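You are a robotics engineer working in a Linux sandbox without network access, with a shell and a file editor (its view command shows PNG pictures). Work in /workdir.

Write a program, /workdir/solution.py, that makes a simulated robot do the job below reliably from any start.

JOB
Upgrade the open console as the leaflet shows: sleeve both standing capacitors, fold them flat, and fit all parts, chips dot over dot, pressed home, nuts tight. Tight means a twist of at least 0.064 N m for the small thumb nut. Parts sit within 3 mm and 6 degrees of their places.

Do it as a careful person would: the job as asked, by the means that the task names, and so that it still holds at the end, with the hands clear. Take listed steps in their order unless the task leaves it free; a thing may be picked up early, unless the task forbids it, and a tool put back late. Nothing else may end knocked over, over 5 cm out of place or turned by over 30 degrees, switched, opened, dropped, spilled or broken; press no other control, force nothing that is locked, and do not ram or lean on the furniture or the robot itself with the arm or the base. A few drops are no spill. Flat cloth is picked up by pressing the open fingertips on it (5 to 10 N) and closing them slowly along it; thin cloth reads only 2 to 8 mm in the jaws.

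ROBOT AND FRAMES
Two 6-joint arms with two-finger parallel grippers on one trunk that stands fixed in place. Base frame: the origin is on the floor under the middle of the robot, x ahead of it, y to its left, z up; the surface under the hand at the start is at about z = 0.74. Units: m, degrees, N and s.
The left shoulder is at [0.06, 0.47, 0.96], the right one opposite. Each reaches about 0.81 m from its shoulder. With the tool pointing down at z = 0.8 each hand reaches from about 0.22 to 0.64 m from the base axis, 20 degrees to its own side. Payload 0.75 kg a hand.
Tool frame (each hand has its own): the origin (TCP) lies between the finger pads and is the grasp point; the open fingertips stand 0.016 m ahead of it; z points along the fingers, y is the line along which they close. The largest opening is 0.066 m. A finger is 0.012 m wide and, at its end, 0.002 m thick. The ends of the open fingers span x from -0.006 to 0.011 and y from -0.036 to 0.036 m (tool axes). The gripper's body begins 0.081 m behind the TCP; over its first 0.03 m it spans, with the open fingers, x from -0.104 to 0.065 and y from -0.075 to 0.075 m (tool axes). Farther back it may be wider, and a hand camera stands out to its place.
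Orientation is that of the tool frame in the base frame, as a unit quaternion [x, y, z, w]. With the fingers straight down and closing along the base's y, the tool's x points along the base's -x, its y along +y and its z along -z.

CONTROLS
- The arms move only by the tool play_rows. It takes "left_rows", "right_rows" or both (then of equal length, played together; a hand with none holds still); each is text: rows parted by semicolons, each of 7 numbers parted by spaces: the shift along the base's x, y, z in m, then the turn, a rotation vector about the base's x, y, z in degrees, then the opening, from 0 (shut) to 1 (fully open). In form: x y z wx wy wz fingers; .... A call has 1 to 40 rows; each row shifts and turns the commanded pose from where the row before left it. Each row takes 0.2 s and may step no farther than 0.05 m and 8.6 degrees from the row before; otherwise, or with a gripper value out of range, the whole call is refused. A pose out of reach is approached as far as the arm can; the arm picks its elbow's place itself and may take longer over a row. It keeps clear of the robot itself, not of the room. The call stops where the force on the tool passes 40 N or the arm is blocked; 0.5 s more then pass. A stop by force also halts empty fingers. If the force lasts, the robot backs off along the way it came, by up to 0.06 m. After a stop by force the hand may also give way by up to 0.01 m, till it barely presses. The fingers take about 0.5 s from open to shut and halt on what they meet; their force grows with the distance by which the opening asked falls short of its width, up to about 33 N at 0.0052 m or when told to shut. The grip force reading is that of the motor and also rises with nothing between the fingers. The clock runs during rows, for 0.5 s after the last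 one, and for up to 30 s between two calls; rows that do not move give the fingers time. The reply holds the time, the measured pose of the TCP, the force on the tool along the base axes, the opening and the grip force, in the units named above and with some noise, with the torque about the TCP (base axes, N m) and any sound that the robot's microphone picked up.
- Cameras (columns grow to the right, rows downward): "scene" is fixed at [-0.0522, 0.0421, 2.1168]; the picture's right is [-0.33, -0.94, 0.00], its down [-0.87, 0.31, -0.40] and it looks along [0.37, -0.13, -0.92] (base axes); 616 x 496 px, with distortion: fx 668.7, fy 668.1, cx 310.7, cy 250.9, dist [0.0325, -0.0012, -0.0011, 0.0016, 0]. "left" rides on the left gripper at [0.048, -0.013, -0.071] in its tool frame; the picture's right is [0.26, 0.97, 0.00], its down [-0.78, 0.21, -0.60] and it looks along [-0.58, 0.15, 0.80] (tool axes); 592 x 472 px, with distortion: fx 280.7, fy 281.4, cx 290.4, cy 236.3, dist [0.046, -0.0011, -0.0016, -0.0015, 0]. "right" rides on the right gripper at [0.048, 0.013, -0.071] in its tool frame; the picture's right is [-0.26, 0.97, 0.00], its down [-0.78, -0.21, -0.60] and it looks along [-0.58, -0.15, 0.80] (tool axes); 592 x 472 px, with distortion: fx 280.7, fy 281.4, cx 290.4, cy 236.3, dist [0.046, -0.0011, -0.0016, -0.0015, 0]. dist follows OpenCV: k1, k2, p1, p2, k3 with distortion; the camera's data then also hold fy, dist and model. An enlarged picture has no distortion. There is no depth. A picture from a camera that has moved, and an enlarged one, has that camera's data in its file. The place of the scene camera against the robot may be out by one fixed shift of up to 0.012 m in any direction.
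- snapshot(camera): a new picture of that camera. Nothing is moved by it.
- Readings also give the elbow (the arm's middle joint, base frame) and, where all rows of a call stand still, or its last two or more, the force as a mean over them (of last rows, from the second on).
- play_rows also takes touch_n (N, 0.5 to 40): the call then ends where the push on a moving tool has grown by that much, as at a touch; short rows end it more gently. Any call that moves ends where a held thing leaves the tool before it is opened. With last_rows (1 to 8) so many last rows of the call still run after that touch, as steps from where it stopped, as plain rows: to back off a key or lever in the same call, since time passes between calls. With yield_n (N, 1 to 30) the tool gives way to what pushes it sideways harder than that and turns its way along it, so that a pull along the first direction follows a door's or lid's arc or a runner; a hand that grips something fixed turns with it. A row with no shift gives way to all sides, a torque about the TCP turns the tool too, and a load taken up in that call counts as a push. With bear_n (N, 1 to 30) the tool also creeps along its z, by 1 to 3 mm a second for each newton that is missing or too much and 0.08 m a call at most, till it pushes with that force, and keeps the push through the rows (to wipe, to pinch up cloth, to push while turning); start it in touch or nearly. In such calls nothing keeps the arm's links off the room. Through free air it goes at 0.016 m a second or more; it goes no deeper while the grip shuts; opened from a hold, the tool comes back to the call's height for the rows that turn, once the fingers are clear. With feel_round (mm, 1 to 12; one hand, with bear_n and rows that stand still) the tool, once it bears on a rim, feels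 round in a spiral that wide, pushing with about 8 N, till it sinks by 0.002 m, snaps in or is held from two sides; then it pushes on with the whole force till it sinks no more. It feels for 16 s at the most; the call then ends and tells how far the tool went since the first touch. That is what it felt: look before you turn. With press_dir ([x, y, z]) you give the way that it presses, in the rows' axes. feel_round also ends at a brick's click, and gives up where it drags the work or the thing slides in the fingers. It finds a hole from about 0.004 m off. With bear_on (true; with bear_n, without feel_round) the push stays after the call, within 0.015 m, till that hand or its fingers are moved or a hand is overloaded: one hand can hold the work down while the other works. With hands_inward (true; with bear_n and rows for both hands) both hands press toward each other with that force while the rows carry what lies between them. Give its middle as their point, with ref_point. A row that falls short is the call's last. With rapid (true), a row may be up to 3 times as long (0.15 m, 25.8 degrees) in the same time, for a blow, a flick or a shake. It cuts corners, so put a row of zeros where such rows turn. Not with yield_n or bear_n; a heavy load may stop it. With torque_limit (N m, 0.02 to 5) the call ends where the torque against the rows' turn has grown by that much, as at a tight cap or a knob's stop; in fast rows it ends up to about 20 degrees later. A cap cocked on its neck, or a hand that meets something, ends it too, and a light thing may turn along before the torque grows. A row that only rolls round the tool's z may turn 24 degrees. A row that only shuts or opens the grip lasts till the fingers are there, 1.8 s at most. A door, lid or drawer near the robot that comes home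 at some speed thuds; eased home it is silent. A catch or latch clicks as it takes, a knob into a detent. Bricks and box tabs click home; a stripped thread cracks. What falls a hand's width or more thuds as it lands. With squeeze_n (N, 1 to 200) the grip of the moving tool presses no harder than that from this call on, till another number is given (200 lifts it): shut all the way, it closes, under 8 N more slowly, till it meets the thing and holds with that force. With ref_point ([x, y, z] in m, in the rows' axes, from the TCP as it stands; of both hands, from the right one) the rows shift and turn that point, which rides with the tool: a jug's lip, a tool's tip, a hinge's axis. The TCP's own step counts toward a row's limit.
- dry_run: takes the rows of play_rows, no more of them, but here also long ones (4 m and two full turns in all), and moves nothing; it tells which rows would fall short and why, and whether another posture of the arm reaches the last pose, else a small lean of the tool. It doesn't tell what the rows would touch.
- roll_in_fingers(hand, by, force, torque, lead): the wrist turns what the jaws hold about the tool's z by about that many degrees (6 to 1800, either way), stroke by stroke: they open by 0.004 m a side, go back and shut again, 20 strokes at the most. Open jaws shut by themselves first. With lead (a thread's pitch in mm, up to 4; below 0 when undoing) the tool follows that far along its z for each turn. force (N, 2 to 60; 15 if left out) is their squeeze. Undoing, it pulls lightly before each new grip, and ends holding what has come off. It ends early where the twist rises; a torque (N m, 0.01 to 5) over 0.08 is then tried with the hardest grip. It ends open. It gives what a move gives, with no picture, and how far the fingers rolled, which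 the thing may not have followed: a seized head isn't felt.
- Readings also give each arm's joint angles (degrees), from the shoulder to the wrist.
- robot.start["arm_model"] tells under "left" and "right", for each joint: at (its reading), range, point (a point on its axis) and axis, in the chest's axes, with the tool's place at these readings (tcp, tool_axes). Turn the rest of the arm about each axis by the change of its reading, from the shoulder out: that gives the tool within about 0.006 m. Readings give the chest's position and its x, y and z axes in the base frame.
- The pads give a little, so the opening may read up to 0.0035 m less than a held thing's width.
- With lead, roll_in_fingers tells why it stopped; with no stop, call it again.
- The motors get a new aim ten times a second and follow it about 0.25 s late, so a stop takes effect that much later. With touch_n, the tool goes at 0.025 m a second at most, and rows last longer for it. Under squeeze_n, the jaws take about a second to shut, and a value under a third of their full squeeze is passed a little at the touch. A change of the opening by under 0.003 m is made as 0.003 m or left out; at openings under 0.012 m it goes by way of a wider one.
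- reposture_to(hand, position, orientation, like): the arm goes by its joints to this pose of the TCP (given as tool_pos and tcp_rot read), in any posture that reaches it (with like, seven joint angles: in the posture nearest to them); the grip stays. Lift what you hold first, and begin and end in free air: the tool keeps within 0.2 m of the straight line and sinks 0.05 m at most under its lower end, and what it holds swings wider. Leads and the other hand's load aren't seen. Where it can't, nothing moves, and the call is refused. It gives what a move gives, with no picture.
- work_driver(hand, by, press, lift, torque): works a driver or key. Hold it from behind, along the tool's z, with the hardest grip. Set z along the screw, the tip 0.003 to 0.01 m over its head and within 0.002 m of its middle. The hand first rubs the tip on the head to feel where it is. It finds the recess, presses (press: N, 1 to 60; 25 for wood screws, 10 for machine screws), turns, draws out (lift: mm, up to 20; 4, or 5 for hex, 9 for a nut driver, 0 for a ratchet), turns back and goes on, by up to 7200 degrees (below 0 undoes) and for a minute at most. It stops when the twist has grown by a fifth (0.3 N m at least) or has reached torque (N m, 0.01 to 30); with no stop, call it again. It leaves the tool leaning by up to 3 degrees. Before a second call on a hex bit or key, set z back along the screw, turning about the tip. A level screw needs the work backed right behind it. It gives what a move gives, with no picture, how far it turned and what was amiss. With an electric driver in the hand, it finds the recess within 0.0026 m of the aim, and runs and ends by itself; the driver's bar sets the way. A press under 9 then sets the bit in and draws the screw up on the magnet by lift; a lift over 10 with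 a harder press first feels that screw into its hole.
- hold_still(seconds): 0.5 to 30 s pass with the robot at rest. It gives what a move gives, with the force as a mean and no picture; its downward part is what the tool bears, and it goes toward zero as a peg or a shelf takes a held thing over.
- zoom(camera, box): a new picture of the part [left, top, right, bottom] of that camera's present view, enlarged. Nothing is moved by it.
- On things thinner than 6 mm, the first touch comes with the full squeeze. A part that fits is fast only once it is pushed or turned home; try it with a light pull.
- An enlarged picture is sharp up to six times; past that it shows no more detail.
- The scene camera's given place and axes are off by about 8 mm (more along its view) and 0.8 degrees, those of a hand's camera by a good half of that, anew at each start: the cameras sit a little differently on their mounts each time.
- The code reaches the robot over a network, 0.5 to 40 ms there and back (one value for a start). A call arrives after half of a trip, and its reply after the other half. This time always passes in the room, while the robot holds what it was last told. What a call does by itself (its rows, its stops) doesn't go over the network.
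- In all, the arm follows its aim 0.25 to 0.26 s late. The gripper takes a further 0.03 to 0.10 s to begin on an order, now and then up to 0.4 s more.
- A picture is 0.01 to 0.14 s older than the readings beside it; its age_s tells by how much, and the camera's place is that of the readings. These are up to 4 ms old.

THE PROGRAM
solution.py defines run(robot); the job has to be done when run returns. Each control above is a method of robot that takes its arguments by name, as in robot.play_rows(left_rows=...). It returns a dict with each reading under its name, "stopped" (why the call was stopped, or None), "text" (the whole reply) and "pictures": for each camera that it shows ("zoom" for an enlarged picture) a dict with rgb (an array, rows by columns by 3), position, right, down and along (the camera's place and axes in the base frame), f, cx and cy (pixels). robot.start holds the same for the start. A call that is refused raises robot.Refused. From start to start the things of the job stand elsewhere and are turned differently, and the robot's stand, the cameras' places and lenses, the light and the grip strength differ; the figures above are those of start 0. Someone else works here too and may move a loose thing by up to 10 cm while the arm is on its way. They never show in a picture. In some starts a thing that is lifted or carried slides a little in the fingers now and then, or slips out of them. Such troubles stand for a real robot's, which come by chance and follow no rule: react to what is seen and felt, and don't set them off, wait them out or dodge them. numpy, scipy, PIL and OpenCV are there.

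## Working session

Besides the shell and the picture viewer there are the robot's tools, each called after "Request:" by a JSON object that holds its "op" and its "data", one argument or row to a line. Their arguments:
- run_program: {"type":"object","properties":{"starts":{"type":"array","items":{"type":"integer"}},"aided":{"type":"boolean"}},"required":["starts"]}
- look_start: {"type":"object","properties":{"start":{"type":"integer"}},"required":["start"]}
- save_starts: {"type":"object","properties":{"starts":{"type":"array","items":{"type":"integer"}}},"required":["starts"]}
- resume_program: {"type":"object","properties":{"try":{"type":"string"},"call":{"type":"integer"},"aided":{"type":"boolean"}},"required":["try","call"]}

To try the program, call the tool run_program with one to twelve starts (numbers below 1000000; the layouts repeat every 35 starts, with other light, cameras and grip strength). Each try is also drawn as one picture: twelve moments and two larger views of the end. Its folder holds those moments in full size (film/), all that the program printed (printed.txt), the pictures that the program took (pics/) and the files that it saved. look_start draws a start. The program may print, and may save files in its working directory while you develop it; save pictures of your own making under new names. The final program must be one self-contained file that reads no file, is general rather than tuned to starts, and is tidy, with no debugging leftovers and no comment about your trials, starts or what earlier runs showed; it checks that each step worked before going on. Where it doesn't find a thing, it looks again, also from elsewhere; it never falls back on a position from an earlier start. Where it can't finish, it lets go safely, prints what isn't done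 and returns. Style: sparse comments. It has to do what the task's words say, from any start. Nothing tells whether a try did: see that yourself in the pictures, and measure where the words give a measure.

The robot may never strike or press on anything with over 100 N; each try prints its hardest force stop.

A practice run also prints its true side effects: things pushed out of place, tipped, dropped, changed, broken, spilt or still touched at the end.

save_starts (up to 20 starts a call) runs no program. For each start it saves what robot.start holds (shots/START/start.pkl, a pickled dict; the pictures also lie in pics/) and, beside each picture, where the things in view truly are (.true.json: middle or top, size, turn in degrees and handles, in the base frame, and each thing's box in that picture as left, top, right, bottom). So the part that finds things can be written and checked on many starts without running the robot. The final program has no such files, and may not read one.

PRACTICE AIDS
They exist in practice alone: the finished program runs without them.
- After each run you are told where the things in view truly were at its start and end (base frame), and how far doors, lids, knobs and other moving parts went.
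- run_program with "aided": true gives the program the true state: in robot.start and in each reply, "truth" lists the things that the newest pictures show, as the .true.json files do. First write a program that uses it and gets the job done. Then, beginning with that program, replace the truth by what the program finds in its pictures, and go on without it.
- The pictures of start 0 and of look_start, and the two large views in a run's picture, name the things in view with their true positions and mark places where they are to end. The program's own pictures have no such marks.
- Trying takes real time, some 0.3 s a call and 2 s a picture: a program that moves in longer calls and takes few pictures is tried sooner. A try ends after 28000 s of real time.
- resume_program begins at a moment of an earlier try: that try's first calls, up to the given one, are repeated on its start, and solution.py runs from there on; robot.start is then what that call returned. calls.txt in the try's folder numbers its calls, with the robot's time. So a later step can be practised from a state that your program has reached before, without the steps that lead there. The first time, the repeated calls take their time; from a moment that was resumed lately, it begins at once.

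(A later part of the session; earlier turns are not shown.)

```bash
cd /workdir; cat src/j_job.py
```

```text
from i_hands import *


# ---------------------------------------------------------------- the job

# Heights over its seat: where a part first meets the console, where it stops unforced, and below which it is in.
ENTRIES = {SLEEVE: (30, 0, 19), SPACER: (19, 0, 9), CARD: (9, 1, 3.2), NUT: (6, 4, 5.4), LID: (9, 1, 4.5), SINK: (17, 0, 6),
           JACK: (7, 1, 3.5), GUIDE: (15, 0, 7), **dict.fromkeys(CHIPS, (4, 1, 3.1))}
SNAPPING = (*CHIPS, CARD, LID, JACK)
CLEARLY_SEEN = {SINK: 0.37, LID: 0.5, JACK: 0.5, NUT: 0.45}
RESTS_ON = {CARD: SPACER, NUT: CARD, GRAPHICS: CARD}
STROKE, NUT_RUN, NUT_GRIP, TIGHT = 150 * DEG, 1400 * DEG, 4.6, 0.13
PATIENCE = 5000
PATIENCE = 3400  #dev


def sits(kind, M, seat):
    """Whether a part at M is in its seat, if not yet home."""
    off = apply(M, kind.middle) - apply(seat, kind.middle)
    aside, above = {SLEEVE: (4.5, 5), NUT: (2.2, 6.5)}.get(kind, (2.2, 2.8))
    return norm(off[:2]) < aside and off[2] < above and turn_between(kind, M, seat) < (20 if kind.round else 8) * DEG


def sleeve_seat(k, degrees):
    """Where a sleeve sits on a capacitor that is folded so far."""
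    return pivot(k, degrees) @ shift(0, 0, 2)


class Job(Hands):
    def __init__(self, robot):
        super().__init__(robot)
        self.seated, self.bent, self.station = {}, set(), None
        self.troubled = self.card_moved = False

    def locate(self, kind):
        """The likeliest loose part of a kind, searched for and looked at closely where need be."""
        for _ in range(60):
            part = max((p for p in self.loose if p.kind is kind), key=lambda p: p.likeness, default=None)
            if part is None:
                self.seek(kind)
                continue
            upright = part.pose[2, 2] > 0.7
            unsure = (kind in CHIPS and upright and not part.dotted) or (kind is NUT and not upright and not part.studied)
            if part.studied > 1 or (part.likeness > (0.55, 0.3)[part.studied] and not unsure):
                return part
            self.study(part)
        raise Hopeless(f'no {kind.name} was made out')

    def seek(self, kind):
        """Looks for a missing part, first under the card."""
        card = next((p for p in self.loose if p.kind is CARD), None)
        if card and not self.card_moved:
            self.card_moved, place = True, card.middle
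            with contextlib.suppress(NoHold):
                self.move_aside(card)
            self.scan([place], 220, 70)
        elif self.pending[0] or self.rounds < 5:
            if self.rounds == 3 and not self.pending[0]:
                self.phantoms = []
            self.search(kind)
        else:
            raise Hopeless(f'no {kind.name} was found')

    def make_room(self, part):
        """Looks again at a part that offers no hold, then clears its neighbours away, and at last distrusts it."""
        if part.studied < 2:
            return self.study(part)
        for other in sorted(self.loose, key=lambda p: norm(p.middle - part.middle) - p.kind.radius):
            if other is not part and norm(other.middle - part.middle) < other.kind.radius + part.kind.radius + 14:
                with contextlib.suppress(NoHold):
                    return self.move_aside(other)
        self.phantoms.append(part)
        self.forget(part)

    def offer(self, arm, seat, aside):
        """Lines the load up over its seat and lowers it in; returns the height at which it stays."""
        kind = arm.load.kind
        entry, rest, inside = ENTRIES[kind]
        middle = apply(seat, kind.middle)

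        def tool_at(height):
            return self.console @ shift(*aside, height) @ seat @ inv(arm.held)

        if self.hover(arm, self.console @ shift(0, 0, entry + 16) @ seat).score < 0.25:
            raise Trouble(f'the {kind.name} has turned in the fingers')
        for height in (entry + 9, entry + 5):
            if height < entry + 9:
                see_held(arm)
            self.aim_at(arm, middle, 130, False)
            if kind is not SLEEVE and self.terrain().tip_room(tool_at(rest)[None], arm.gap)[0] < -2.5:
                raise Trouble(f'the {kind.name} has slid too far')
            arm.line(tool_at(height))
        left = feel_in(arm, tool_at, entry + 2.5, rest, inside * (kind is SLEEVE))
        spy.log('left', kind.name, left)  #dev
        if kind is NUT and left < inside + 0.5:
            # A nut that has caught the thread stays behind under a light pull.
            arm.roll(arm.solve(shift(0, 0, -3) @ arm.tool), STROKE)
            arm.grip(0, 4)
            arm.rise(14)
            arm.grip(0, kind.squeeze)
        elif left > inside or kind in SNAPPING:
            return left
        see_held(arm)
        self.glimpse(arm, middle, 130, False)
        off = apply(inv(self.console) @ arm.tool @ arm.held, kind.middle) - middle
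        spy.log('seen at', off)  #dev
        return off[2] if norm(off[:2]) < (4.8 if kind.round else 2.5) else entry

    def put_in(self, arm, seat):
        """Offers the load to its seat till it goes in or stays behind there."""
        kind = arm.load.kind
        entry, _, inside = ENTRIES[kind]
        arm.heard = []
        for attempt in range(2 if kind is SLEEVE else 5):
            try:
                left = self.offer(arm, seat, self.random.normal(0, 0.5, 2) * (attempt > 1))
                if left < inside or (kind in SNAPPING and 'snap' in arm.heard):
                    return
                arm.rise(max(entry + 12 - left, 8))
            except Trouble:
                if arm.lost_load and apart(arm.tool @ arm.held, self.console @ seat)[0] < entry + 26:
                    spy.log('stayed behind', kind.name, arm.gap)  #dev
                    return
                raise
        raise Trouble(f'the {kind.name} does not go in')

    def count_in(self, n, part):
        part.seat, self.seated[n] = shift(STEPS[n][1]), part
        part.pose = self.console @ part.seat
        self.fitted.append(part)

    def place(self, n):
        """Brings a part to the seat of step n, or at least a move nearer to it."""
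        kind, seat = STEPS[n][0], self.console @ shift(STEPS[n][1])
        for part in self.loose:
            if part.kind is kind and sits(kind, part.pose, seat):
                spy.log('found in its seat', kind.name)  #dev
                self.count_in(n, part)
                self.phantoms.append(part)
                return self.forget(part)
        if n in self.bent:
            self.bent.remove(n)
            self.stand_up(n)
        part = self.locate(kind)
        if sits(kind, part.pose, seat):
            return
        try:
            move = plan(self, part, None if kind in CHIPS and not part.dotted and part.studied < 3 else seat, self.barred)
        except NoHold:
            spy.log('no hold', kind.name, part.middle, part.studied, part.likeness)  #dev
            return self.make_room(part)
        arm, seat = move.arm, inv(self.console) @ move.target
        self.pick(part, move)
        if not move.final:
            return self.set_down(arm, move.target, move.openings[1])
        if kind is NUT:
            q = arm.solve(move.target @ NUT.likes @ inv(arm.held))
            seat = seat @ NUT.likes[np.argmin(np.where(arm.reaches(q), np.abs(q[:, 5] + 0.85 * STROKE), 9))]
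        if kind is SLEEVE:
            self.bent.add(n)
        self.put_in(arm, seat)
        try:
            if kind in SNAPPING and not arm.lost_load:
                arm.grip(0, 200)
                press(arm, (10, 18, 24))
                arm.push(3, squeeze_n=5)
        finally:
            self.count_in(n, part)
            part.fast = kind in SNAPPING and 'snap' in arm.heard
            self.let_go(arm, move.openings[1])
        if not part.fast and kind is not NUT:
            part.fast = self.in_place(n, arm) and kind not in SNAPPING

    def in_place(self, n, arm=None):
        """Tells whether the part of step n is in its seat; if not, it counts as loose again."""
        part = self.seated[n]
        kind, middle = part.kind, apply(part.seat, part.kind.middle)
        seats = np.array([sleeve_seat(n, a) for a in (0, 10, 20)] if kind is SLEEVE else [shift(0, 0, 2 * (kind is NUT)) @ part.seat])
        self.fitted.remove(part)
        try:
            for attempt in range(3):
                point, size = apply(self.console, middle), kind.radius + 100
                view = arm.look_at(point, size) if arm and not attempt else self.look_down(point, 170, size, whim=0.25 * attempt)
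                if view is None:
                    continue
                steady = self.see_console(view, [(kind.shape, self.console @ part.seat)], middle)
                fits = [(track(kind.shape, view, M, 4, about_middle(kind, M, (3, 3, 1.2), 2), grain=0.4), M) for M in self.console @ seats]
                fit, M = max(fits, key=lambda pair: pair[0].score)
                spy.log('in place', kind.name, fit.score, apply(fit.pose, kind.middle) - apply(M, kind.middle), apart(fit.pose, M)[1] / DEG, mark_shows(view, kind, fit.pose)); spy.show(view, 'seat', (self.board(), self.console), (kind.shape, fit.pose))  #dev
                wrong_way = kind in CHIPS and mark_shows(view, kind, fit.pose) is False
                if fit.score > CLEARLY_SEEN.get(kind, 0.6) and sits(kind, fit.pose, M) and not wrong_way:
                    return True
                if not steady and attempt < 2:
                    self.check_console()
        finally:
            self.fitted.append(part)
        self.fitted.remove(self.seated.pop(n))
        self.recheck(Part(kind, self.console @ part.seat))
        return False

    def press_top(self, n):
        """Presses a part home with the shut fingertips."""
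        part = self.seated[n]
        spot = apply(part.seat, [0, 0, part.kind.outer[:, 2].max()])
        arm, M = self.hand_at(apply(self.console, spot) + EZ, self.console[:3, int(part.kind in (LID, JACK))])
        R = M[:3, :3]
        tip = TIP_MIDDLE + 4.5 * np.clip(-R[2, 0] / 0.06, -1, 1) * EX

        def tool_at(height):
            return pose(R, apply(self.console, spot + height * EZ) - R @ tip)

        arm.opening, arm.heard = 34, []
        travel(arm, arm.solve(tool_at(24)), self.terrain())
        self.aim_at(arm, spot, 120)
        arm.grip(0, 200)
        descend(arm, tool_at(0), (10,), 1)
        feel_in(arm, tool_at, 5, 0, sways=0)
        press(arm, (12, 20, 27 + 3 * min(part.presses, 1)))
        part.fast, part.presses = 'snap' in arm.heard, part.presses + 1
        arm.rise(24)
        arm.grip(45)
        part.fast = part.fast or (self.in_place(n, arm) and part.presses > 2)

    def tighten(self, n):
        """Runs a nut down its stud stroke by stroke, at last slowly and with the hardest grip."""
        nut = self.seated[n]
        foot = nut.seat[:3, 3]
        arm, M = self.hand_at(apply(self.console, foot + 5 * EZ), self.console[:3, 0])
        R = arm.tool_at(np.r_[arm.solve(M)[:5], -STROKE])[:3, :3]

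        def tool_at(height):
            return pose(R, apply(self.console, foot + height * EZ) - R @ [1, 0, TIP])

        arm.opening = 24
        travel(arm, arm.solve(tool_at(28)), self.terrain())
        self.aim_at(arm, foot, 110)
        descend(arm, tool_at(NUT_GRIP), (14, 7, 0))
        strikes = 0
        try:
            while not nut.fast:
                slowly = nut.turned > NUT_RUN
                arm.grip(0, 200 if slowly else 15, 4)
                spy.log('stroke', nut.turned / DEG, apply(inv(self.console) @ arm.tool, [0, 0, TIP]) - foot, arm.gap, 'drift', apply(self.console, foot) - apply(self.station, foot))  #dev
                if abs(arm.gap - 13) > 2.2 or nut.turned > 3 * NUT_RUN:
                    break
                back = (apply(self.station, foot) - apply(self.console, foot)) * [1, 1, 0]
                q = arm.solve(shift(back / max(norm(back) / 3, 1)) @ tool_at(NUT_GRIP))
                # A stroke that is cut short or drags the console may have met the end of the thread, so the next one is slow.
                turned, nut.turned = nut.turned + 2 * STROKE, max(nut.turned + STROKE, NUT_RUN + STROKE)
                for to in np.linspace(-STROKE, STROKE, 26)[1:] if slowly else [STROKE]:
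                    arm.roll(q, to, rest=3 if slowly else 1)
                    strikes = tally_twist(arm, strikes) if slowly else 0
                    if strikes > 2:
                        nut.fast = True
                        break
                if not nut.fast:
                    arm.grip(24)
                    arm.roll(arm.solve(tool_at(NUT_GRIP)), -STROKE)
                    self.aim_at(arm, foot, 100)
                    nut.turned = turned
                    if abs(apply(inv(self.console) @ arm.tool, [0, 0, TIP])[2] - foot[2] - NUT_GRIP + 0.3) < 2.5:
                        arm.correct(0.6, 0.5)
                        arm.line(tool_at(NUT_GRIP), learn=None)
                    else:
                        descend(arm, tool_at(NUT_GRIP), (7, 0))
        finally:
            arm.grip(24, rest=3)
        arm.rise(26)
        if not nut.fast and self.in_place(n, arm):
            nut.turned = min(nut.turned, 2 * NUT_RUN)

    def fit(self, n):
        if self.done(n):
            return True
        if n not in self.seated:
            self.place(n)
        elif STEPS[n][0] is NUT:
            self.tighten(n)
        elif STEPS[n][0] in SNAPPING:
            self.press_top(n)
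        else:
            part = self.seated[n]
            part.fast = self.in_place(n)
        return self.done(n)

    def stand_up(self, k):
        """Centres a bare capacitor between the fingers, since a sleeve that did not go on may have bent it over."""
        arm, _ = self.straddle(np.r_[CAPACITORS[k], CAP_TOP - 6], 50)
        arm.grip(0, 5, 6)
        spy.log('stand up', arm.gap)  #dev
        arm.grip(30, rest=3)
        arm.rise(34)

    def fold(self, k):
        """Pushes a sleeved capacitor over along its arc with the shut fingers."""
        def tool_at(degrees, clear):
            return pose(R, apply(self.console @ pivot(k, degrees), [0, 4.3 + clear, 18]) - R @ TIP_MIDDLE)

        sleeve, middle = self.seated[k], apply(pivot(k, 45), [0, 5, 18])
        arm, M = self.hand_at(apply(self.console, middle), self.console[:3, 1])
        R, arm.opening = M[:3, :3], 30
        travel(arm, arm.solve(shift(0, 0, 30) @ tool_at(0, 13)), self.terrain())
        self.aim_at(arm, middle, 130)
        arm.opening = 0
        descend(arm, tool_at(0, 13), (14, 0), 1.5)
        arm.through(arm.solve(np.array([tool_at(a, 2 - a / 45) for a in range(0, 91, 6)])), learn=None)
        arm.line(tool_at(90, -5), learn=None)
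        spy.log('folded', arm.tips - apply(tool_at(90, 0), TIP_MIDDLE), arm.force, arm.heard)  #dev
        arm.line(tool_at(90, 34), learn=None)
        self.folded[k], sleeve.seat = True, sleeve_seat(k, 90)
        arm.grip(50)
        view = arm.look_at(apply(self.console, middle), 110)
        self.see_console(view, near=middle)
        fits = [track(SLEEVE.shape, view, self.console @ sleeve_seat(k, a), 1.5, stiffness((1, 1, 2.5), 1), grain=0.4) for a in (90, 75, 60, 40, 20, 0)]
        spy.log('fold', np.array([f.score for f in fits]), untwist(inv(self.console @ sleeve.seat) @ fits[0].pose)); spy.show(view, 'fold', (self.board(), self.console), (SLEEVE.shape, fits[0].pose))  #dev
        if fits[0].score < max(0.4, *[f.score - 0.03 for f in fits]):
            self.folded[k], sleeve.seat = False, sleeve_seat(k, 0)
        self.set_console(self.console, middle)
        return self.folded[k]

    def farthest_seat(self, M):
        shoulders = np.array([arm.chain.shoulder for arm in self.arms])
        return max(norm((apply(M, at) - shoulders)[:, :2]).min() + 65 * (kind is NUT) for kind, at in STEPS)

    def draw_console(self):
        """Draws the console a little nearer by its video socket where a seat is at the end of the arms' reach."""
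        if self.farthest_seat(self.console) < 680:
            return True
        if self.station is None:
            steps = [shift(x, y, 0) for x in range(-32, 1, 2) for y in range(-24, 25, 2) if np.hypot(x, y) < 34.5]
            self.station = min(steps, key=lambda S: max(self.farthest_seat(S @ self.console), 672) + 0.05 * norm(S[:3, 3])) @ self.console
        way = (self.station - self.console)[:3, 3] * [1, 1, 0]
        if norm(way) < 5:
            return True
        for part in self.loose:
            if np.any(np.all(np.abs(apply(inv(self.station) @ part.pose, part.kind.skin)[:, :2]) < [140, 96], 1)):
                self.move_aside(part)
                return False
        spot = np.array([25, -4, PCB + 1])
        arm, M = self.straddle(spot, 30)
        try:
            arm.grip(0, 200, 4)
            spy.log('drag', way, arm.gap, arm.tips - apply(M, TIP_MIDDLE))  #dev
            if abs(arm.gap - 19) < 3:
                arm.line(shift(way) @ M, 4, learn=None)
                lag = np.clip((way + apply(M, TIP_MIDDLE) - arm.tips) @ unit(way), 0, 10)
                arm.line(shift(way + lag * unit(way)) @ M, 4, learn=None)
                spy.log('dragged', arm.tips - apply(M, TIP_MIDDLE), arm.force)  #dev
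                arm.relax()
                self.set_console(shift((arm.tips - apply(M, TIP_MIDDLE)) * [1, 1, 0]) @ self.console)
        finally:
            arm.grip(30, rest=3)
        arm.rise(34)
        if not self.glimpse(arm, spot, 130):
            self.check_console()
        return False

    def persist(self, step, *args, attempts=20, patience=PATIENCE):
        """Repeats a step till it tells that it is done."""
        self.barred, self.rounds, self.pending = [], 0, [[]]
        for _ in range(attempts):
            if max(arm.reply['t'] for arm in self.arms) > patience:
                break
            try:
                if self.troubled:
                    self.recover()
                self.troubled = False
                if step(*args):
                    return True
            except Exception as trouble:
                spy.log('TROUBLE', trouble) if isinstance(trouble, Trouble) else spy.crash()  #dev
                if not isinstance(trouble, Trouble) and _ > 2: self.troubled = True; break  #dev
                self.troubled = True
                if isinstance(trouble, Hopeless):
                    break
        return False

    def done(self, n):
        return n in self.seated and self.seated[n].fast

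    def assemble(self):
        for n, (kind, _) in enumerate(STEPS):
            if not self.done(n) and all(self.done(m) for m, (other, _) in enumerate(STEPS) if other is RESTS_ON.get(kind)):
                self.persist(self.fit, n)
                spy.log('STEP', n, kind.name, self.done(n))  #dev
            for k in (0, 1) if n == 1 else ():
                if self.done(k) and not self.folded[k]:
                    self.persist(self.fold, k, attempts=4)

    def work(self):
        self.prepare()
        retry(self.survey)
        self.persist(self.draw_console, attempts=6)
        self.station = self.console
        self.assemble()
        # Nothing snaps on the heat sink and the guide, so they are checked last; what is missing gets a second turn.
        for n, (kind, _) in enumerate(STEPS):
            if kind in (SINK, GUIDE) and self.done(n):
                self.persist(self.look_over, n, attempts=2)
        self.assemble()

    def look_over(self, n):
        return n not in self.seated or self.in_place(n)

    def withdraw(self):
        for arm in self.arms:
            self.park(arm)
        return True

    def left_to_do(self):
        return ([f'fit the {kind.name}' for n, (kind, _) in enumerate(STEPS) if not self.done(n)]
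                + ['fold a capacitor' for folded in self.folded if not folded])


def press(arm, forces):
    """Pushes down ever harder till something snaps home."""
    arm.goal = arm.q.copy()
    for force in forces:
        if 'snap' not in arm.heard:
            arm.push(force)
            spy.log('press', force, arm.tips - apply(arm.tool_at(arm.goal), TIP_MIDDLE), arm.force, arm.heard)  #dev


def tally_twist(arm, strikes):
    """Adds up the evidence that a nut is tight; the torque reading is too noisy to trust once."""
    twist = arm.twist()
    if twist > TIGHT:
        twist = min(twist, arm.twist(True) + 0.02)
    if twist < 0.6 * TIGHT and strikes < 2:
        return 0
    return strikes + int(twist > TIGHT) + int(twist > 1.45 * TIGHT)


def run(robot):
    robot = spy.start(robot)  #dev
    job = Job(robot)
    try:
        job.work()
    except Exception as error:
        print('Stopped:', error)
        spy.crash()  #dev
        job.troubled = True
    job.persist(job.withdraw, attempts=4, patience=np.inf)
    undone = job.left_to_do()
    print('Not done: ' + ', '.join(undone) if undone else 'The console is upgraded.')
    spy.log('END', undone, spy.cpu())  #dev
```

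```bash
cd /workdir; cat src/c_models.py; cat dev/lk.py; cat dev/t61.py; cat dev/aid.py
```

```text
from c_hand import *


# ---------------------------------------------------------------- the console
# Console frame: origin under its middle, x along it towards the A/V socket, y towards the cartridge slot.

PCB, SOCKET_TOP, PITCH = 20.0, 24.4, 2.54
CAPACITORS, CAP_PIVOT, CAP_TOP = ((-84, 2), (-52, 2)), 28.0, 52.0
STUDS, STUD_TOP = ((-20, -4), (70, -4)), 38.8
CAPACITOR = rod(0, 0, 6, (39.5 - CAP_PIVOT, CAP_TOP - CAP_PIVOT), weight=0.5)
LEAD = rod(0, 0, 2, (0, 60 - CAP_PIVOT))


def pivot(k, degrees):
    """The pose on the console of a capacitor's pivot, with z along the capacitor."""
    return pose(rot(EX, degrees * DEG), (*CAPACITORS[k], CAP_PIVOT))


def socket(x, y, pins, length, foot, top):
    rings = [rod(x + (i - (pins - 1) / 2) * PITCH, y + s * 7.62, 1.9, top, 1, 'gold', weight=0.6)
             for i in range(pins) for s in (-1, 1)]
    return [box(span(x, length), span(y, 20), (foot, top - 0.1), -1, 'black', corner=0.5),
            box(span(x, length - 8), span(y, 8), (top, top), 1, 'green'),
            rod(x - length / 2 + 2, y, 2.7, top, 1, 'white')] + rings


def outline(xs, ys, width=0.9):
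    return ([box(span(x, width), ys, (PCB, PCB), 1, weight=0.5) for x in xs]
            + [box(xs, span(y, width), (PCB, PCB), 1, weight=0.5) for y in ys])


def console_pieces():
    pieces = [box(261, 171.5, (2, 17.5), -1, corner=8, weight=0.3),
              box(249, 158.5, (PCB, PCB), 1, corner=4, weight=0.4)]
    for x, y, pins, length in ((-84, -56, 12, 33), (-30, -56, 12, 33), (28, -56, 14, 38), (25, -4, 20, 53)):
        pieces += socket(x, y, pins, length, PCB, SOCKET_TOP)
    pieces += [box(span(88, 52.7), span(-57.3, 14), (22.6, 24.3), -1, weight=0.5),
               box(span(104, 14), span(40, 48), (PCB, 27.1), 1, corner=0.5),
               box(span(104, 5.4), span(40, 36.4), (27.1, 27.1), -1),
               box(span(24, 55.6), span(56, 8.7), (PCB, 34.8), -1, corner=0.5),
               box(span(-102, 26.6), span(42, 50.6), (PCB, 41.7), 0, corner=1, weight=0.6),
               box(span(-102, 25.4), span(42, 49.5), (41.8, 41.8), -1, corner=1, weight=0.6),
               box(span(-52, 14.2), span(58, 8.2), (22.6, 22.6), 1),
               box(span(-52, 9.9), span(58, 4.2), (22.8, 32.7), -1),
               box(span(-52, 10), span(59.6, 1), (32.7, 38.5), 0, weight=0.3),
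               rod(76, 64, 9.7, (PCB, 33.2), -1), rod(-110, -8, 6.5, (PCB, 41.2)),
               box(span(-111, 11), span(-28.7, 3.8), (PCB, 32.5), corner=2, weight=0.3)]
    pieces += [rod(x, y, 3.5, (PCB, STUD_TOP), weight=0.4) for x, y in STUDS]
    pieces += [rod(x, y, 4.5, (22.3, 26.7), -1) for x, y in ((-76.1, 68.2), (-28.1, 70.2), (69.9, 36.2))]
    pieces += [box(span(24 + (i - 7.5) * 3, 1.55), span(56 + s * 1.8, 2), (34.9, 34.9), 1, weight=0.6)
               for i in range(16) for s in (-1, 1)]
    pieces += [box(span(x, 6), span(-72.1, 2.3), (21.8, 21.8), 1, corner=0.8) for x in (-106, -57, -2, 54)]
    pieces += [box(span(x, w), span(y, h), (21.9, 21.9), 1, weight=0.6) for x, y, w, h in (
        (-52.3, 25.9, 37, 5.8), (28.3, 29.9, 42.8, 5.8), (104.1, -11.3, 5.9, 23.6),
        (-84, -17.3, 5.8, 23.6), (-52, -17.3, 5.8, 23.6))]
    pieces += outline((-29.8, 80), (-25.25, 17)) + outline((-90.4, -77.6), (-35.3, 5))
    pieces += outline((-58.2, -45.6), (-35.3, 5))
    pieces += [box(span(x, w), 150, (PCB, PCB), 1, weight=0.5) for x, w in ((-122.6, 2.9), (123, 3.6))]
    pieces += [box(238, span(y, 2.9), (PCB, PCB), 1, weight=0.5) for y in (-77.6, 77.6)]
    return pieces


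# ---------------------------------------------------------------- the tray
# Tray frame: origin on its floor, in the middle.

TABLE, FLOOR = 740.0, 745.0
PADS = ((-25, 280, 20, 36), (-25, 200, 20, 36), (-95, 300, 20, 40), (35, -205, 20, 56), (-35, -235, 20, 60),
        (60, -305, 52, 18), (65, 295, 49, 25))
PEGS = ((-95, 230), (-95, 185))


TRAY_FLOOR, TRAY_LABEL = box(296, 716, (0, 0), 0, 'blue'), box(span(-137, 14), 67, (0, 0))
TABLE_TOP, MAT = box((-198, 250), 1040, (-5, -5), 0, 'beige'), box((-180.5, 216), 437, (-5, -5), -1, 'slate')
MAT_LINES = ([box(span(-174.3, 1), 420, (-5, -5)), box((200, 220), 440, (-5, -5))]
             + [box((-170, 208), span(y, 1), (-5, -5)) for y in (-212.3, 212.3)])

# The leaflet's frame lies at the middle of its foot; its three lowest drawings span these stretches of y.
LEAFLET_LEAN, LEAFLET_WIDTH, LEAFLET_DRAWINGS = 30 * DEG, 420, ((106, 196), (-31, 79), (-178, -75))


def tray_pieces():
    return ([box(span(s * 147.5, 4.6), 716, (-5, 6), -1, 'rim') for s in (-1, 1)]
            + [box(296, span(s * 357.5, 4.6), (-5, 6), -1, 'rim') for s in (-1, 1)]
            + [box(span(x, a), span(y, b), (0, 8), 1, 'pink', weight=2) for x, y, a, b in PADS]
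            + [rod(x, y, 5.4, (0, 9), -1, 'rim') for x, y in PEGS])


# ---------------------------------------------------------------- the parts
# Each part's frame lies at the middle of its foot, with the console's axes once it is fitted.

PAD_POINTS = np.array([[x, 0, z] for x in np.arange(-0.8, 8, 1.4) for z in np.arange(15.5, 9, -1.0)])
TIP_MIDDLE = np.array([3.4, 0, TIP])
DEPTHS = np.array([-2.4, -1.6, -0.8, 0, 0.8, 1.6, 2.4, 3.2, 4.2, 5.5, 7.5, 10])


class Grip:
    """Two opposite sides by which a part can be held: the axis across them and the box that they bound."""

    def __init__(self, axis, sides, cost=0.0, fits=True, slide=(0,), tip=TIP_MIDDLE):
        self.axis, self.lo, self.hi, self.cost, self.fits = axis, sides.lo, sides.hi, cost, fits
        self.slide, self.tip, self.width = slide, np.array(tip), (sides.hi - sides.lo)[axis]

    def holds(self):
        """For each way of coming in, tool poses in the part's frame and how poorly each holds."""
        across, middle, size = np.eye(3)[self.axis], (self.lo + self.hi) / 2, self.hi - self.lo
        others = [i for i in range(3) if i != self.axis]
        longer = np.eye(3)[max(others, key=lambda i: size[i])]
        for flip in (1, -1):
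            for a in np.arange(48) * 7.5 * DEG:
                ahead = rot(across, a) @ np.eye(3)[others[1]]
                R = np.c_[np.cross(flip * across, ahead), flip * across, ahead]
                to_edge = np.min(size / 2 / (np.abs(ahead) + 1e-9))
                tips = np.array([middle + s * longer + (d - to_edge) * ahead for s in self.slide for d in DEPTHS])
                pads = (PAD_POINTS - self.tip) @ R.T + tips[:, None] - middle
                area = 1.4 * np.clip(np.min((size / 2 - np.abs(pads))[..., others], -1) + 0.5, 0, 1).sum(1)
                poor = np.where(area > 4, 5 / (area + 1e-3), np.inf) + 0.02 * np.abs(np.repeat(self.slide, len(DEPTHS)))
                yield [pose(R, t - R @ self.tip) for t in tips], poor - 0.005 * np.tile(DEPTHS, len(self.slide))


class Kind:
    """What a part looks like, how it can be held, how it rests, and how else it may be propped up."""

    def __init__(self, name, pieces, hull, grips, rests, turns=1, two_ended=False, squeeze=15, props=()):
        self.name, self.shape, self.hull, self.grips, self.squeeze = name, Shape(pieces, 1.0), hull, grips, squeeze
        self.round, self.sketch = turns > 2, Shape([p for p in pieces if p.paint or p.weight > 0.55 or p.weight == 0.25], 1.0 if turns > 2 else 1.5)
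        self.outer = np.concatenate([p.points for p in hull])
        self.middle = (self.outer.min(0) + self.outer.max(0)) / 2
        self.radius = norm(self.outer - self.middle).max()
        self.skin = np.concatenate([p.skin() for p in hull])
        self.lies = [pose(R, -R @ self.middle * [1, 1, 0] - EZ * np.min(self.outer @ R[2])) for R in (*rests, *props)]
        self.rests = self.lies[:len(rests)]
        ends = [np.eye(4)] + [pose(rot(EY, np.pi), 2 * self.middle * EZ)] * two_ended
        self.likes = np.array([E @ pose(rot(EZ, 2 * np.pi * k / turns)) for E in ends for k in range(turns)])
        self._holds = None

    def holds(self):
        """Tool poses by way and place, their costs, and each way's grip."""
        if self._holds is None:
            count = len(DEPTHS) * max(len(g.slide) for g in self.grips)
            G, cost, grips = zip(*[(np.resize(G, (count, 4, 4)), np.resize(poor, count) + g.cost, g)
                                   for g in self.grips for G, poor in g.holds()])
            self._holds = np.array(G), np.array(cost), grips
        return self._holds


UPRIGHT, UPSIDE_DOWN = np.eye(3), rot(EX, np.pi)
ON_SIDES, ON_ENDS = ([rot(axis, s * np.pi / 2) for s in (1, -1)] for axis in (EX, EY))


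def chip(name, pins, paint):
    length = pins * PITCH + 1.6
    places = [((i - (pins - 1) / 2) * PITCH, s) for i in range(pins) for s in (-1, 1)]
    pieces = [box(length, 14, (4.6, 8), 0 if paint == 'orange' else -1, 'black'),
              box(length - 1, 13, (8.01, 8.01), 0, paint, weight=0),
              box(span(2, 21), 9, (8.02, 8.02), 0, 'print' if paint == 'black' else paint, weight=0),
              rod(3.5 - length / 2, 0, 4.5, 8.1, 1, 'dot', weight=1.5)]
    pieces += [box(length - 2, span(s * 7.4, 0.8), (6.3, 6.3), 0, 'print', weight=0) for s in (-1, 1)]
    pieces += [box(length - 1, (s * 7.8, s * 7.8), (4.5, 6.5), 0, 'print', axis=1, facing=s, weight=0) for s in (-1, 1)]
    pieces += [box(span(x, 1.45), span(s * 7.4, 0.7), (4.5, 6.3), weight=0.25) for x, s in places]
    pieces += [box(span(x, 0.5), span(s * 7.62, 0.25), (0, 4.5), weight=0.08) for x, s in places]
    grips = [Grip(1, box(length, 15.6, (2.5, 8)), slide=(0, -length / 4, length / 4)),
             Grip(0, box(length, 14, (4.6, 8)), 0.1), Grip(2, box(length, 14, (0, 8)), 2, False)]
    return Kind(name, pieces, [box(length, 15.6, (0, 8))], grips, [UPRIGHT, *ON_SIDES, UPSIDE_DOWN])


def card():
    board = box(108, 40, (10.4, 12), 0, 'purple', corner=3)
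    pieces = [board, rod(-45, 0, 4.65, 12.05), rod(45, 0, 4.65, 12.05),
              box(span(-28, 11.7), span(15.45, 6.9), (12, 15.3), 1, 'yellow')]
    pieces += [box(span(x, 7.85), span(13.85, 7.2), (12, 13.3), -1, weight=0.5) for x in (-8.05, 5.95, 19.85)]
    pieces += socket(0, 0, 20, 53, 12, 16.4) + [box(52, 18, (4.4, 10.4), -1, weight=0.2)]
    hull = [board, box(53, 20, (0, 16.4)), box(span(-28, 11.7), span(15.45, 6.9), (12, 15.3))]
    grips = [Grip(1, box(100, 40, (7, 12)), slide=(0, -14, 14)), Grip(1, box(53, 20, (12, 16.4)), 1.0)]
    return Kind('upgrade card', pieces, hull, grips, [UPRIGHT, UPSIDE_DOWN])


def jack():
    body, tongue = box(15.8, 54, (5, 27), -1, 'black', corner=0.5), box(4.5, 36, (0, 5), -1, 'black', weight=0.5)
    pieces, barrels = [body, tongue], []
    for y, paint in ((-17.15, 'yellow'), (0, 'white'), (17.15, 'red')):
        barrels.append(rod(y, 17, 8.15, (9.8, 17.8), 0, 'any', axis=0, weight=0.6))
        pieces += [rod(0, y, 8.9, 27.1, 1, paint), rod(y, 17, 12, (8, 9.8), 1, paint, axis=0, weight=0.6)]
    return Kind('jack block', pieces + barrels, [body, tongue] + barrels, [Grip(1, body)],
                [rot(EY, 39 * DEG), rot(EY, -np.pi / 2), UPSIDE_DOWN], props=[UPRIGHT, rot(EY, 105 * DEG)])


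def heat_sink():
    pieces = [box(25.2, 9, (0, 25), -1, 'black'), box(10.65, 5, (25.1, 25.1), -1, weight=0.6)]
    pieces += [box(span((i - 2.5) * 5, 1.05), span(y, 3.5), (0, 25), -1, 'black', weight=0.5 if i % 5 == 0 else 0.15)
               for i in range(6) for y in (-6.25, 6.25)]
    body = box(26, 16, (0, 25))
    return Kind('heat sink', pieces, [body], [Grip(0, body), Grip(1, body, 0.2), Grip(2, body, 1, False)],
                [UPRIGHT, ON_SIDES[0], ON_ENDS[0], UPSIDE_DOWN], 2)


def lid():
    body = box(29.3, 53, (0.2, 10), 0, 'grey')
    pieces = [body] + [rod(0, y, 4.2, 10.05, -1, 'hole') for y in (-14, 14)]
    return Kind('modulator lid', pieces, [box(30.5, 54.5, (0, 10))], [Grip(0, body, slide=(0, -10, 10)), Grip(1, body, 0.2)],
                [UPRIGHT, ON_SIDES[0], ON_ENDS[0], UPSIDE_DOWN], 2)


def guide():
    body = box(72, 22, (0, 26), 0, 'grey', corner=2)
    pieces = [body, box(66.9, 16.9, (26.05, 26.05), -1, 'any', corner=1), box(57.5, 10.5, (-0.05, -0.05), -1, 'any', facing=-1)]
    return Kind('cartridge guide', pieces, [body], [Grip(1, body, slide=(0, -16, 16)), Grip(2, body, 1, False)],
                [UPRIGHT, ON_SIDES[0], UPSIDE_DOWN], 2)


def tube(name, diameter, bore, length, tone, paint, collar=0.0, slide=(0,), tip=TIP_MIDDLE, **more):
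    body = rod(0, 0, diameter, (collar, length), tone, paint)
    solids = [body] + [rod(0, 0, 9.4, (0, collar), tone, paint)] * (collar > 0)
    holes = [rod(0, 0, bore, length + 0.05, -1, 'hole'), rod(0, 0, bore, -0.05, -1, 'hole', facing=-1)]
    grips = [Grip(1, box(4, diameter, (collar, length)), slide=slide, tip=tip),
             Grip(2, box(0.8 * diameter, 0.8 * diameter, (0, length)), 1, False, (0, -2.5, 2.5, -5, 5))]
    rests = [UPRIGHT] * (length < 2 * diameter) + [ON_ENDS[0]] + [UPSIDE_DOWN] * (collar > 0)
    return Kind(name, solids + holes, solids, grips, rests, 24, collar == 0, **more)


MEMORY, BOOT, GRAPHICS = chip('memory chip', 12, 'black'), chip('boot chip', 14, 'orange'), chip('graphics chip', 20, 'black')
CARD, JACK, SINK, LID, GUIDE = card(), jack(), heat_sink(), lid(), guide()
SLEEVE = tube('sleeve', 8.5, 6.9, 26, 0, 'black', slide=(0, -6, 6), squeeze=5)
SPACER = tube('spacer', 11, 4.6, 11.4, 0, 'white')
NUT = tube('thumb nut', 13, 4.3, 13, 0, 'gold', 3.8, tip=(0, 0, TIP), props=[rot(EY, 62 * DEG)])
CHIPS = (BOOT, MEMORY, GRAPHICS)
KINDS = (SLEEVE, BOOT, MEMORY, SPACER, CARD, NUT, GRAPHICS, LID, SINK, JACK, GUIDE)

STEPS = ([(SLEEVE, (*at, CAP_PIVOT + 2)) for at in CAPACITORS]
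         + [(BOOT, (28, -56, 21)), (MEMORY, (-30, -56, 21)), (MEMORY, (-84, -56, 21))]
         + [(SPACER, (*at, 20.6)) for at in STUDS] + [(CARD, (25, -4, 21.3))] + [(NUT, (*at, 33.4)) for at in STUDS]
         + [(GRAPHICS, (25, -4, 34.3)), (LID, (-102, 42, 33.5)), (SINK, (-52, 58, 22.6)),
            (JACK, (104, 40, 20.9)), (GUIDE, (24, 56, PCB))])
"""bench state and view for a 'look' record or any picture of a run"""
import sys; sys.path[:0]=['/workdir/dev','/workdir/src']
from dv import *
from aid import *
import re
@functools.lru_cache(None)
def info(run):
    V=views(run);L=open(f'/workdir/runs/{run}/log.txt').read()
    steps=[(int(a),int(b)) for a,b in re.findall(r'\[(\d+) \d+s\] STEP (\d+) [a-z ]+ True',L)]
    folds=[int(a) for a in re.findall(r'\[(\d+) \d+s\] fold ',L)]
    return {v['n']:v for v in V if 'cam' in v},[v for v in V if v.get('tag')=='look'],steps,folds
@functools.lru_cache(None)
def old_leaflet(run):
    cams,looks,_,_=info(run);mat=looks[0]['mat']
    return leaflet_on(mat,[view_of(run,cams[l['seen']]) for l in looks[:21] if l['point'][0]>mat[0,3]+65])
def bench_at(run,n):
    cams,looks,steps,folds=info(run)
    st=min(looks,key=lambda l:abs(l['n']-n)+(0 if l['seen']==n else .5)+1000*(l['seen']!=n and any(m['seen']==n for m in looks)))
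    b=offline(int(run.split('start')[1])%35 if int(run.split('start')[1])%35<20 else 0);b.loose=[];b.console,b.tray,b.mat=st['console'],st['tray'],st['mat']
    b.leaflet=st['leaflet'] if 'leaflet' in st else old_leaflet(run)
    b.folded=[sum(f<n for f in folds)>k for k in(0,1)]
    for at,k in steps:
        if at<=n:
            p=Part(STEPS[k][0],None);p.seat=shift(STEPS[k][1])
            if k<2 and b.folded[k]: p.seat=b.capacitor(k)@shift(0,0,2)
            p.pose=b.console@p.seat;b.fitted.append(p)
    return b,view_of(run,cams[n]),st
def brief(p): return f'{p.kind.name[:8]} {np.round(p.middle).astype(int)} up{p.pose[2,2]:.2f} w{p.worth:.0f} l{p.likeness:.2f}{"D" if p.dotted else ""}'
def sheet(ims,out,cols=4,size=(370,295)):
    ims=[cv2.resize(i,size,interpolation=cv2.INTER_AREA) for i in ims];ims+=[ims[0]*0]*(-len(ims)%cols)
    cv2.imwrite(out,np.vstack([np.hstack(ims[i:i+cols]) for i in range(0,len(ims),cols)]))
def bright(v): return np.ascontiguousarray((255*(v.rgb[...,::-1]/255.)**.75).astype(np.uint8))
import sys; sys.path[:0]=['/workdir/dev','/workdir/src']
from lk import *
import g_paint,time
run=sys.argv[1];P=np.array(sys.argv[2:4],float);nmax=int(sys.argv[4])
cams,looks,_,_=info(run)
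for l in looks:
    if l['n']<=nmax and norm(l['point'][:2]-P)<l['radius']*1.3:
        b,view,st=bench_at(run,l['seen'])
        s=Sight(b,view,l['point'],l['radius']!=80)
        t=time.time();f=s.parts(KINDS,l['point'],l['radius'],b.terrain(bare=True))
        print(l['seen'],np.round(l['point']),l['radius'],f'{time.time()-t:.1f}s',[brief(p) for p in f if norm(p.middle[:2]-P)<30])
        print('   guesses',[brief(g) for k in KINDS for g in s.guesses(k,l['point'],l['radius']) if norm(g.middle[:2]-P)<20])
import sys; sys.path[:0]=['/workdir/dev','/workdir/src']
from h_plan import *
import json,pickle
NAMES={'shrink sleeve':SLEEVE,'boot chip':BOOT,'static memory chip':MEMORY,'nylon spacer':SPACER,'upgrade card':CARD,'small thumb nut':NUT,'graphics chip':GRAPHICS,'modulator lid':LID,'heat sink':SINK,'jack block':JACK,'cartridge guide':GUIDE}
def guesses(t):
    k=NAMES[t['name']];c=np.array(t['centre'])*1000;tl=t['tilt']*DEG
    Rs=[rot(EZ,t['yaw']*DEG)] if tl==0 else [rot(EZ,(t['yaw']+d)*DEG)@rot(ax,s*tl) for d in(0,90,180,270) for ax in(EX,EY) for s in(-1,1)]
    return [pose(R,c-R@k.middle) for R in Rs]
def offline(s,drag=(0,0)):
    class R: start=pickle.load(open(f'/workdir/shots/{s}/start.pkl','rb'))
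    b=Eyes(R);T={}
    for c in('scene','left','right'):
        for t in json.load(open(f'/workdir/shots/{s}/pics/000_{c}.true.json'))['things']: T[t['name'],tuple(t['centre'])]=t
    for t in T.values():
        if t['name'] in NAMES:
            k=NAMES[t['name']];G=guesses(t)
            if k is JACK and t['tilt']: G=[M for M in G if (M[2,0]>.9 if t['tilt']==90 else M[2,0]<-.3)] or G
            elif t['tilt']==90 and k is not SLEEVE: G=[M for M in G if abs(M[2,1])>.9]
            b.loose.append(Part(k,G[0]));b.loose[-1].t=t
            if k is LID: b.tray=shift(*(np.array(t['centre'][:2])*1000-[65,295]),FLOOR)
        elif 'console' in t['name']: b.console=pose(rot(EZ,t['yaw']*DEG),np.r_[np.array(t['centre'][:2])*1000+drag,FLOOR])
    b.surveyed=True;b.mat=b.tray
    return b
```

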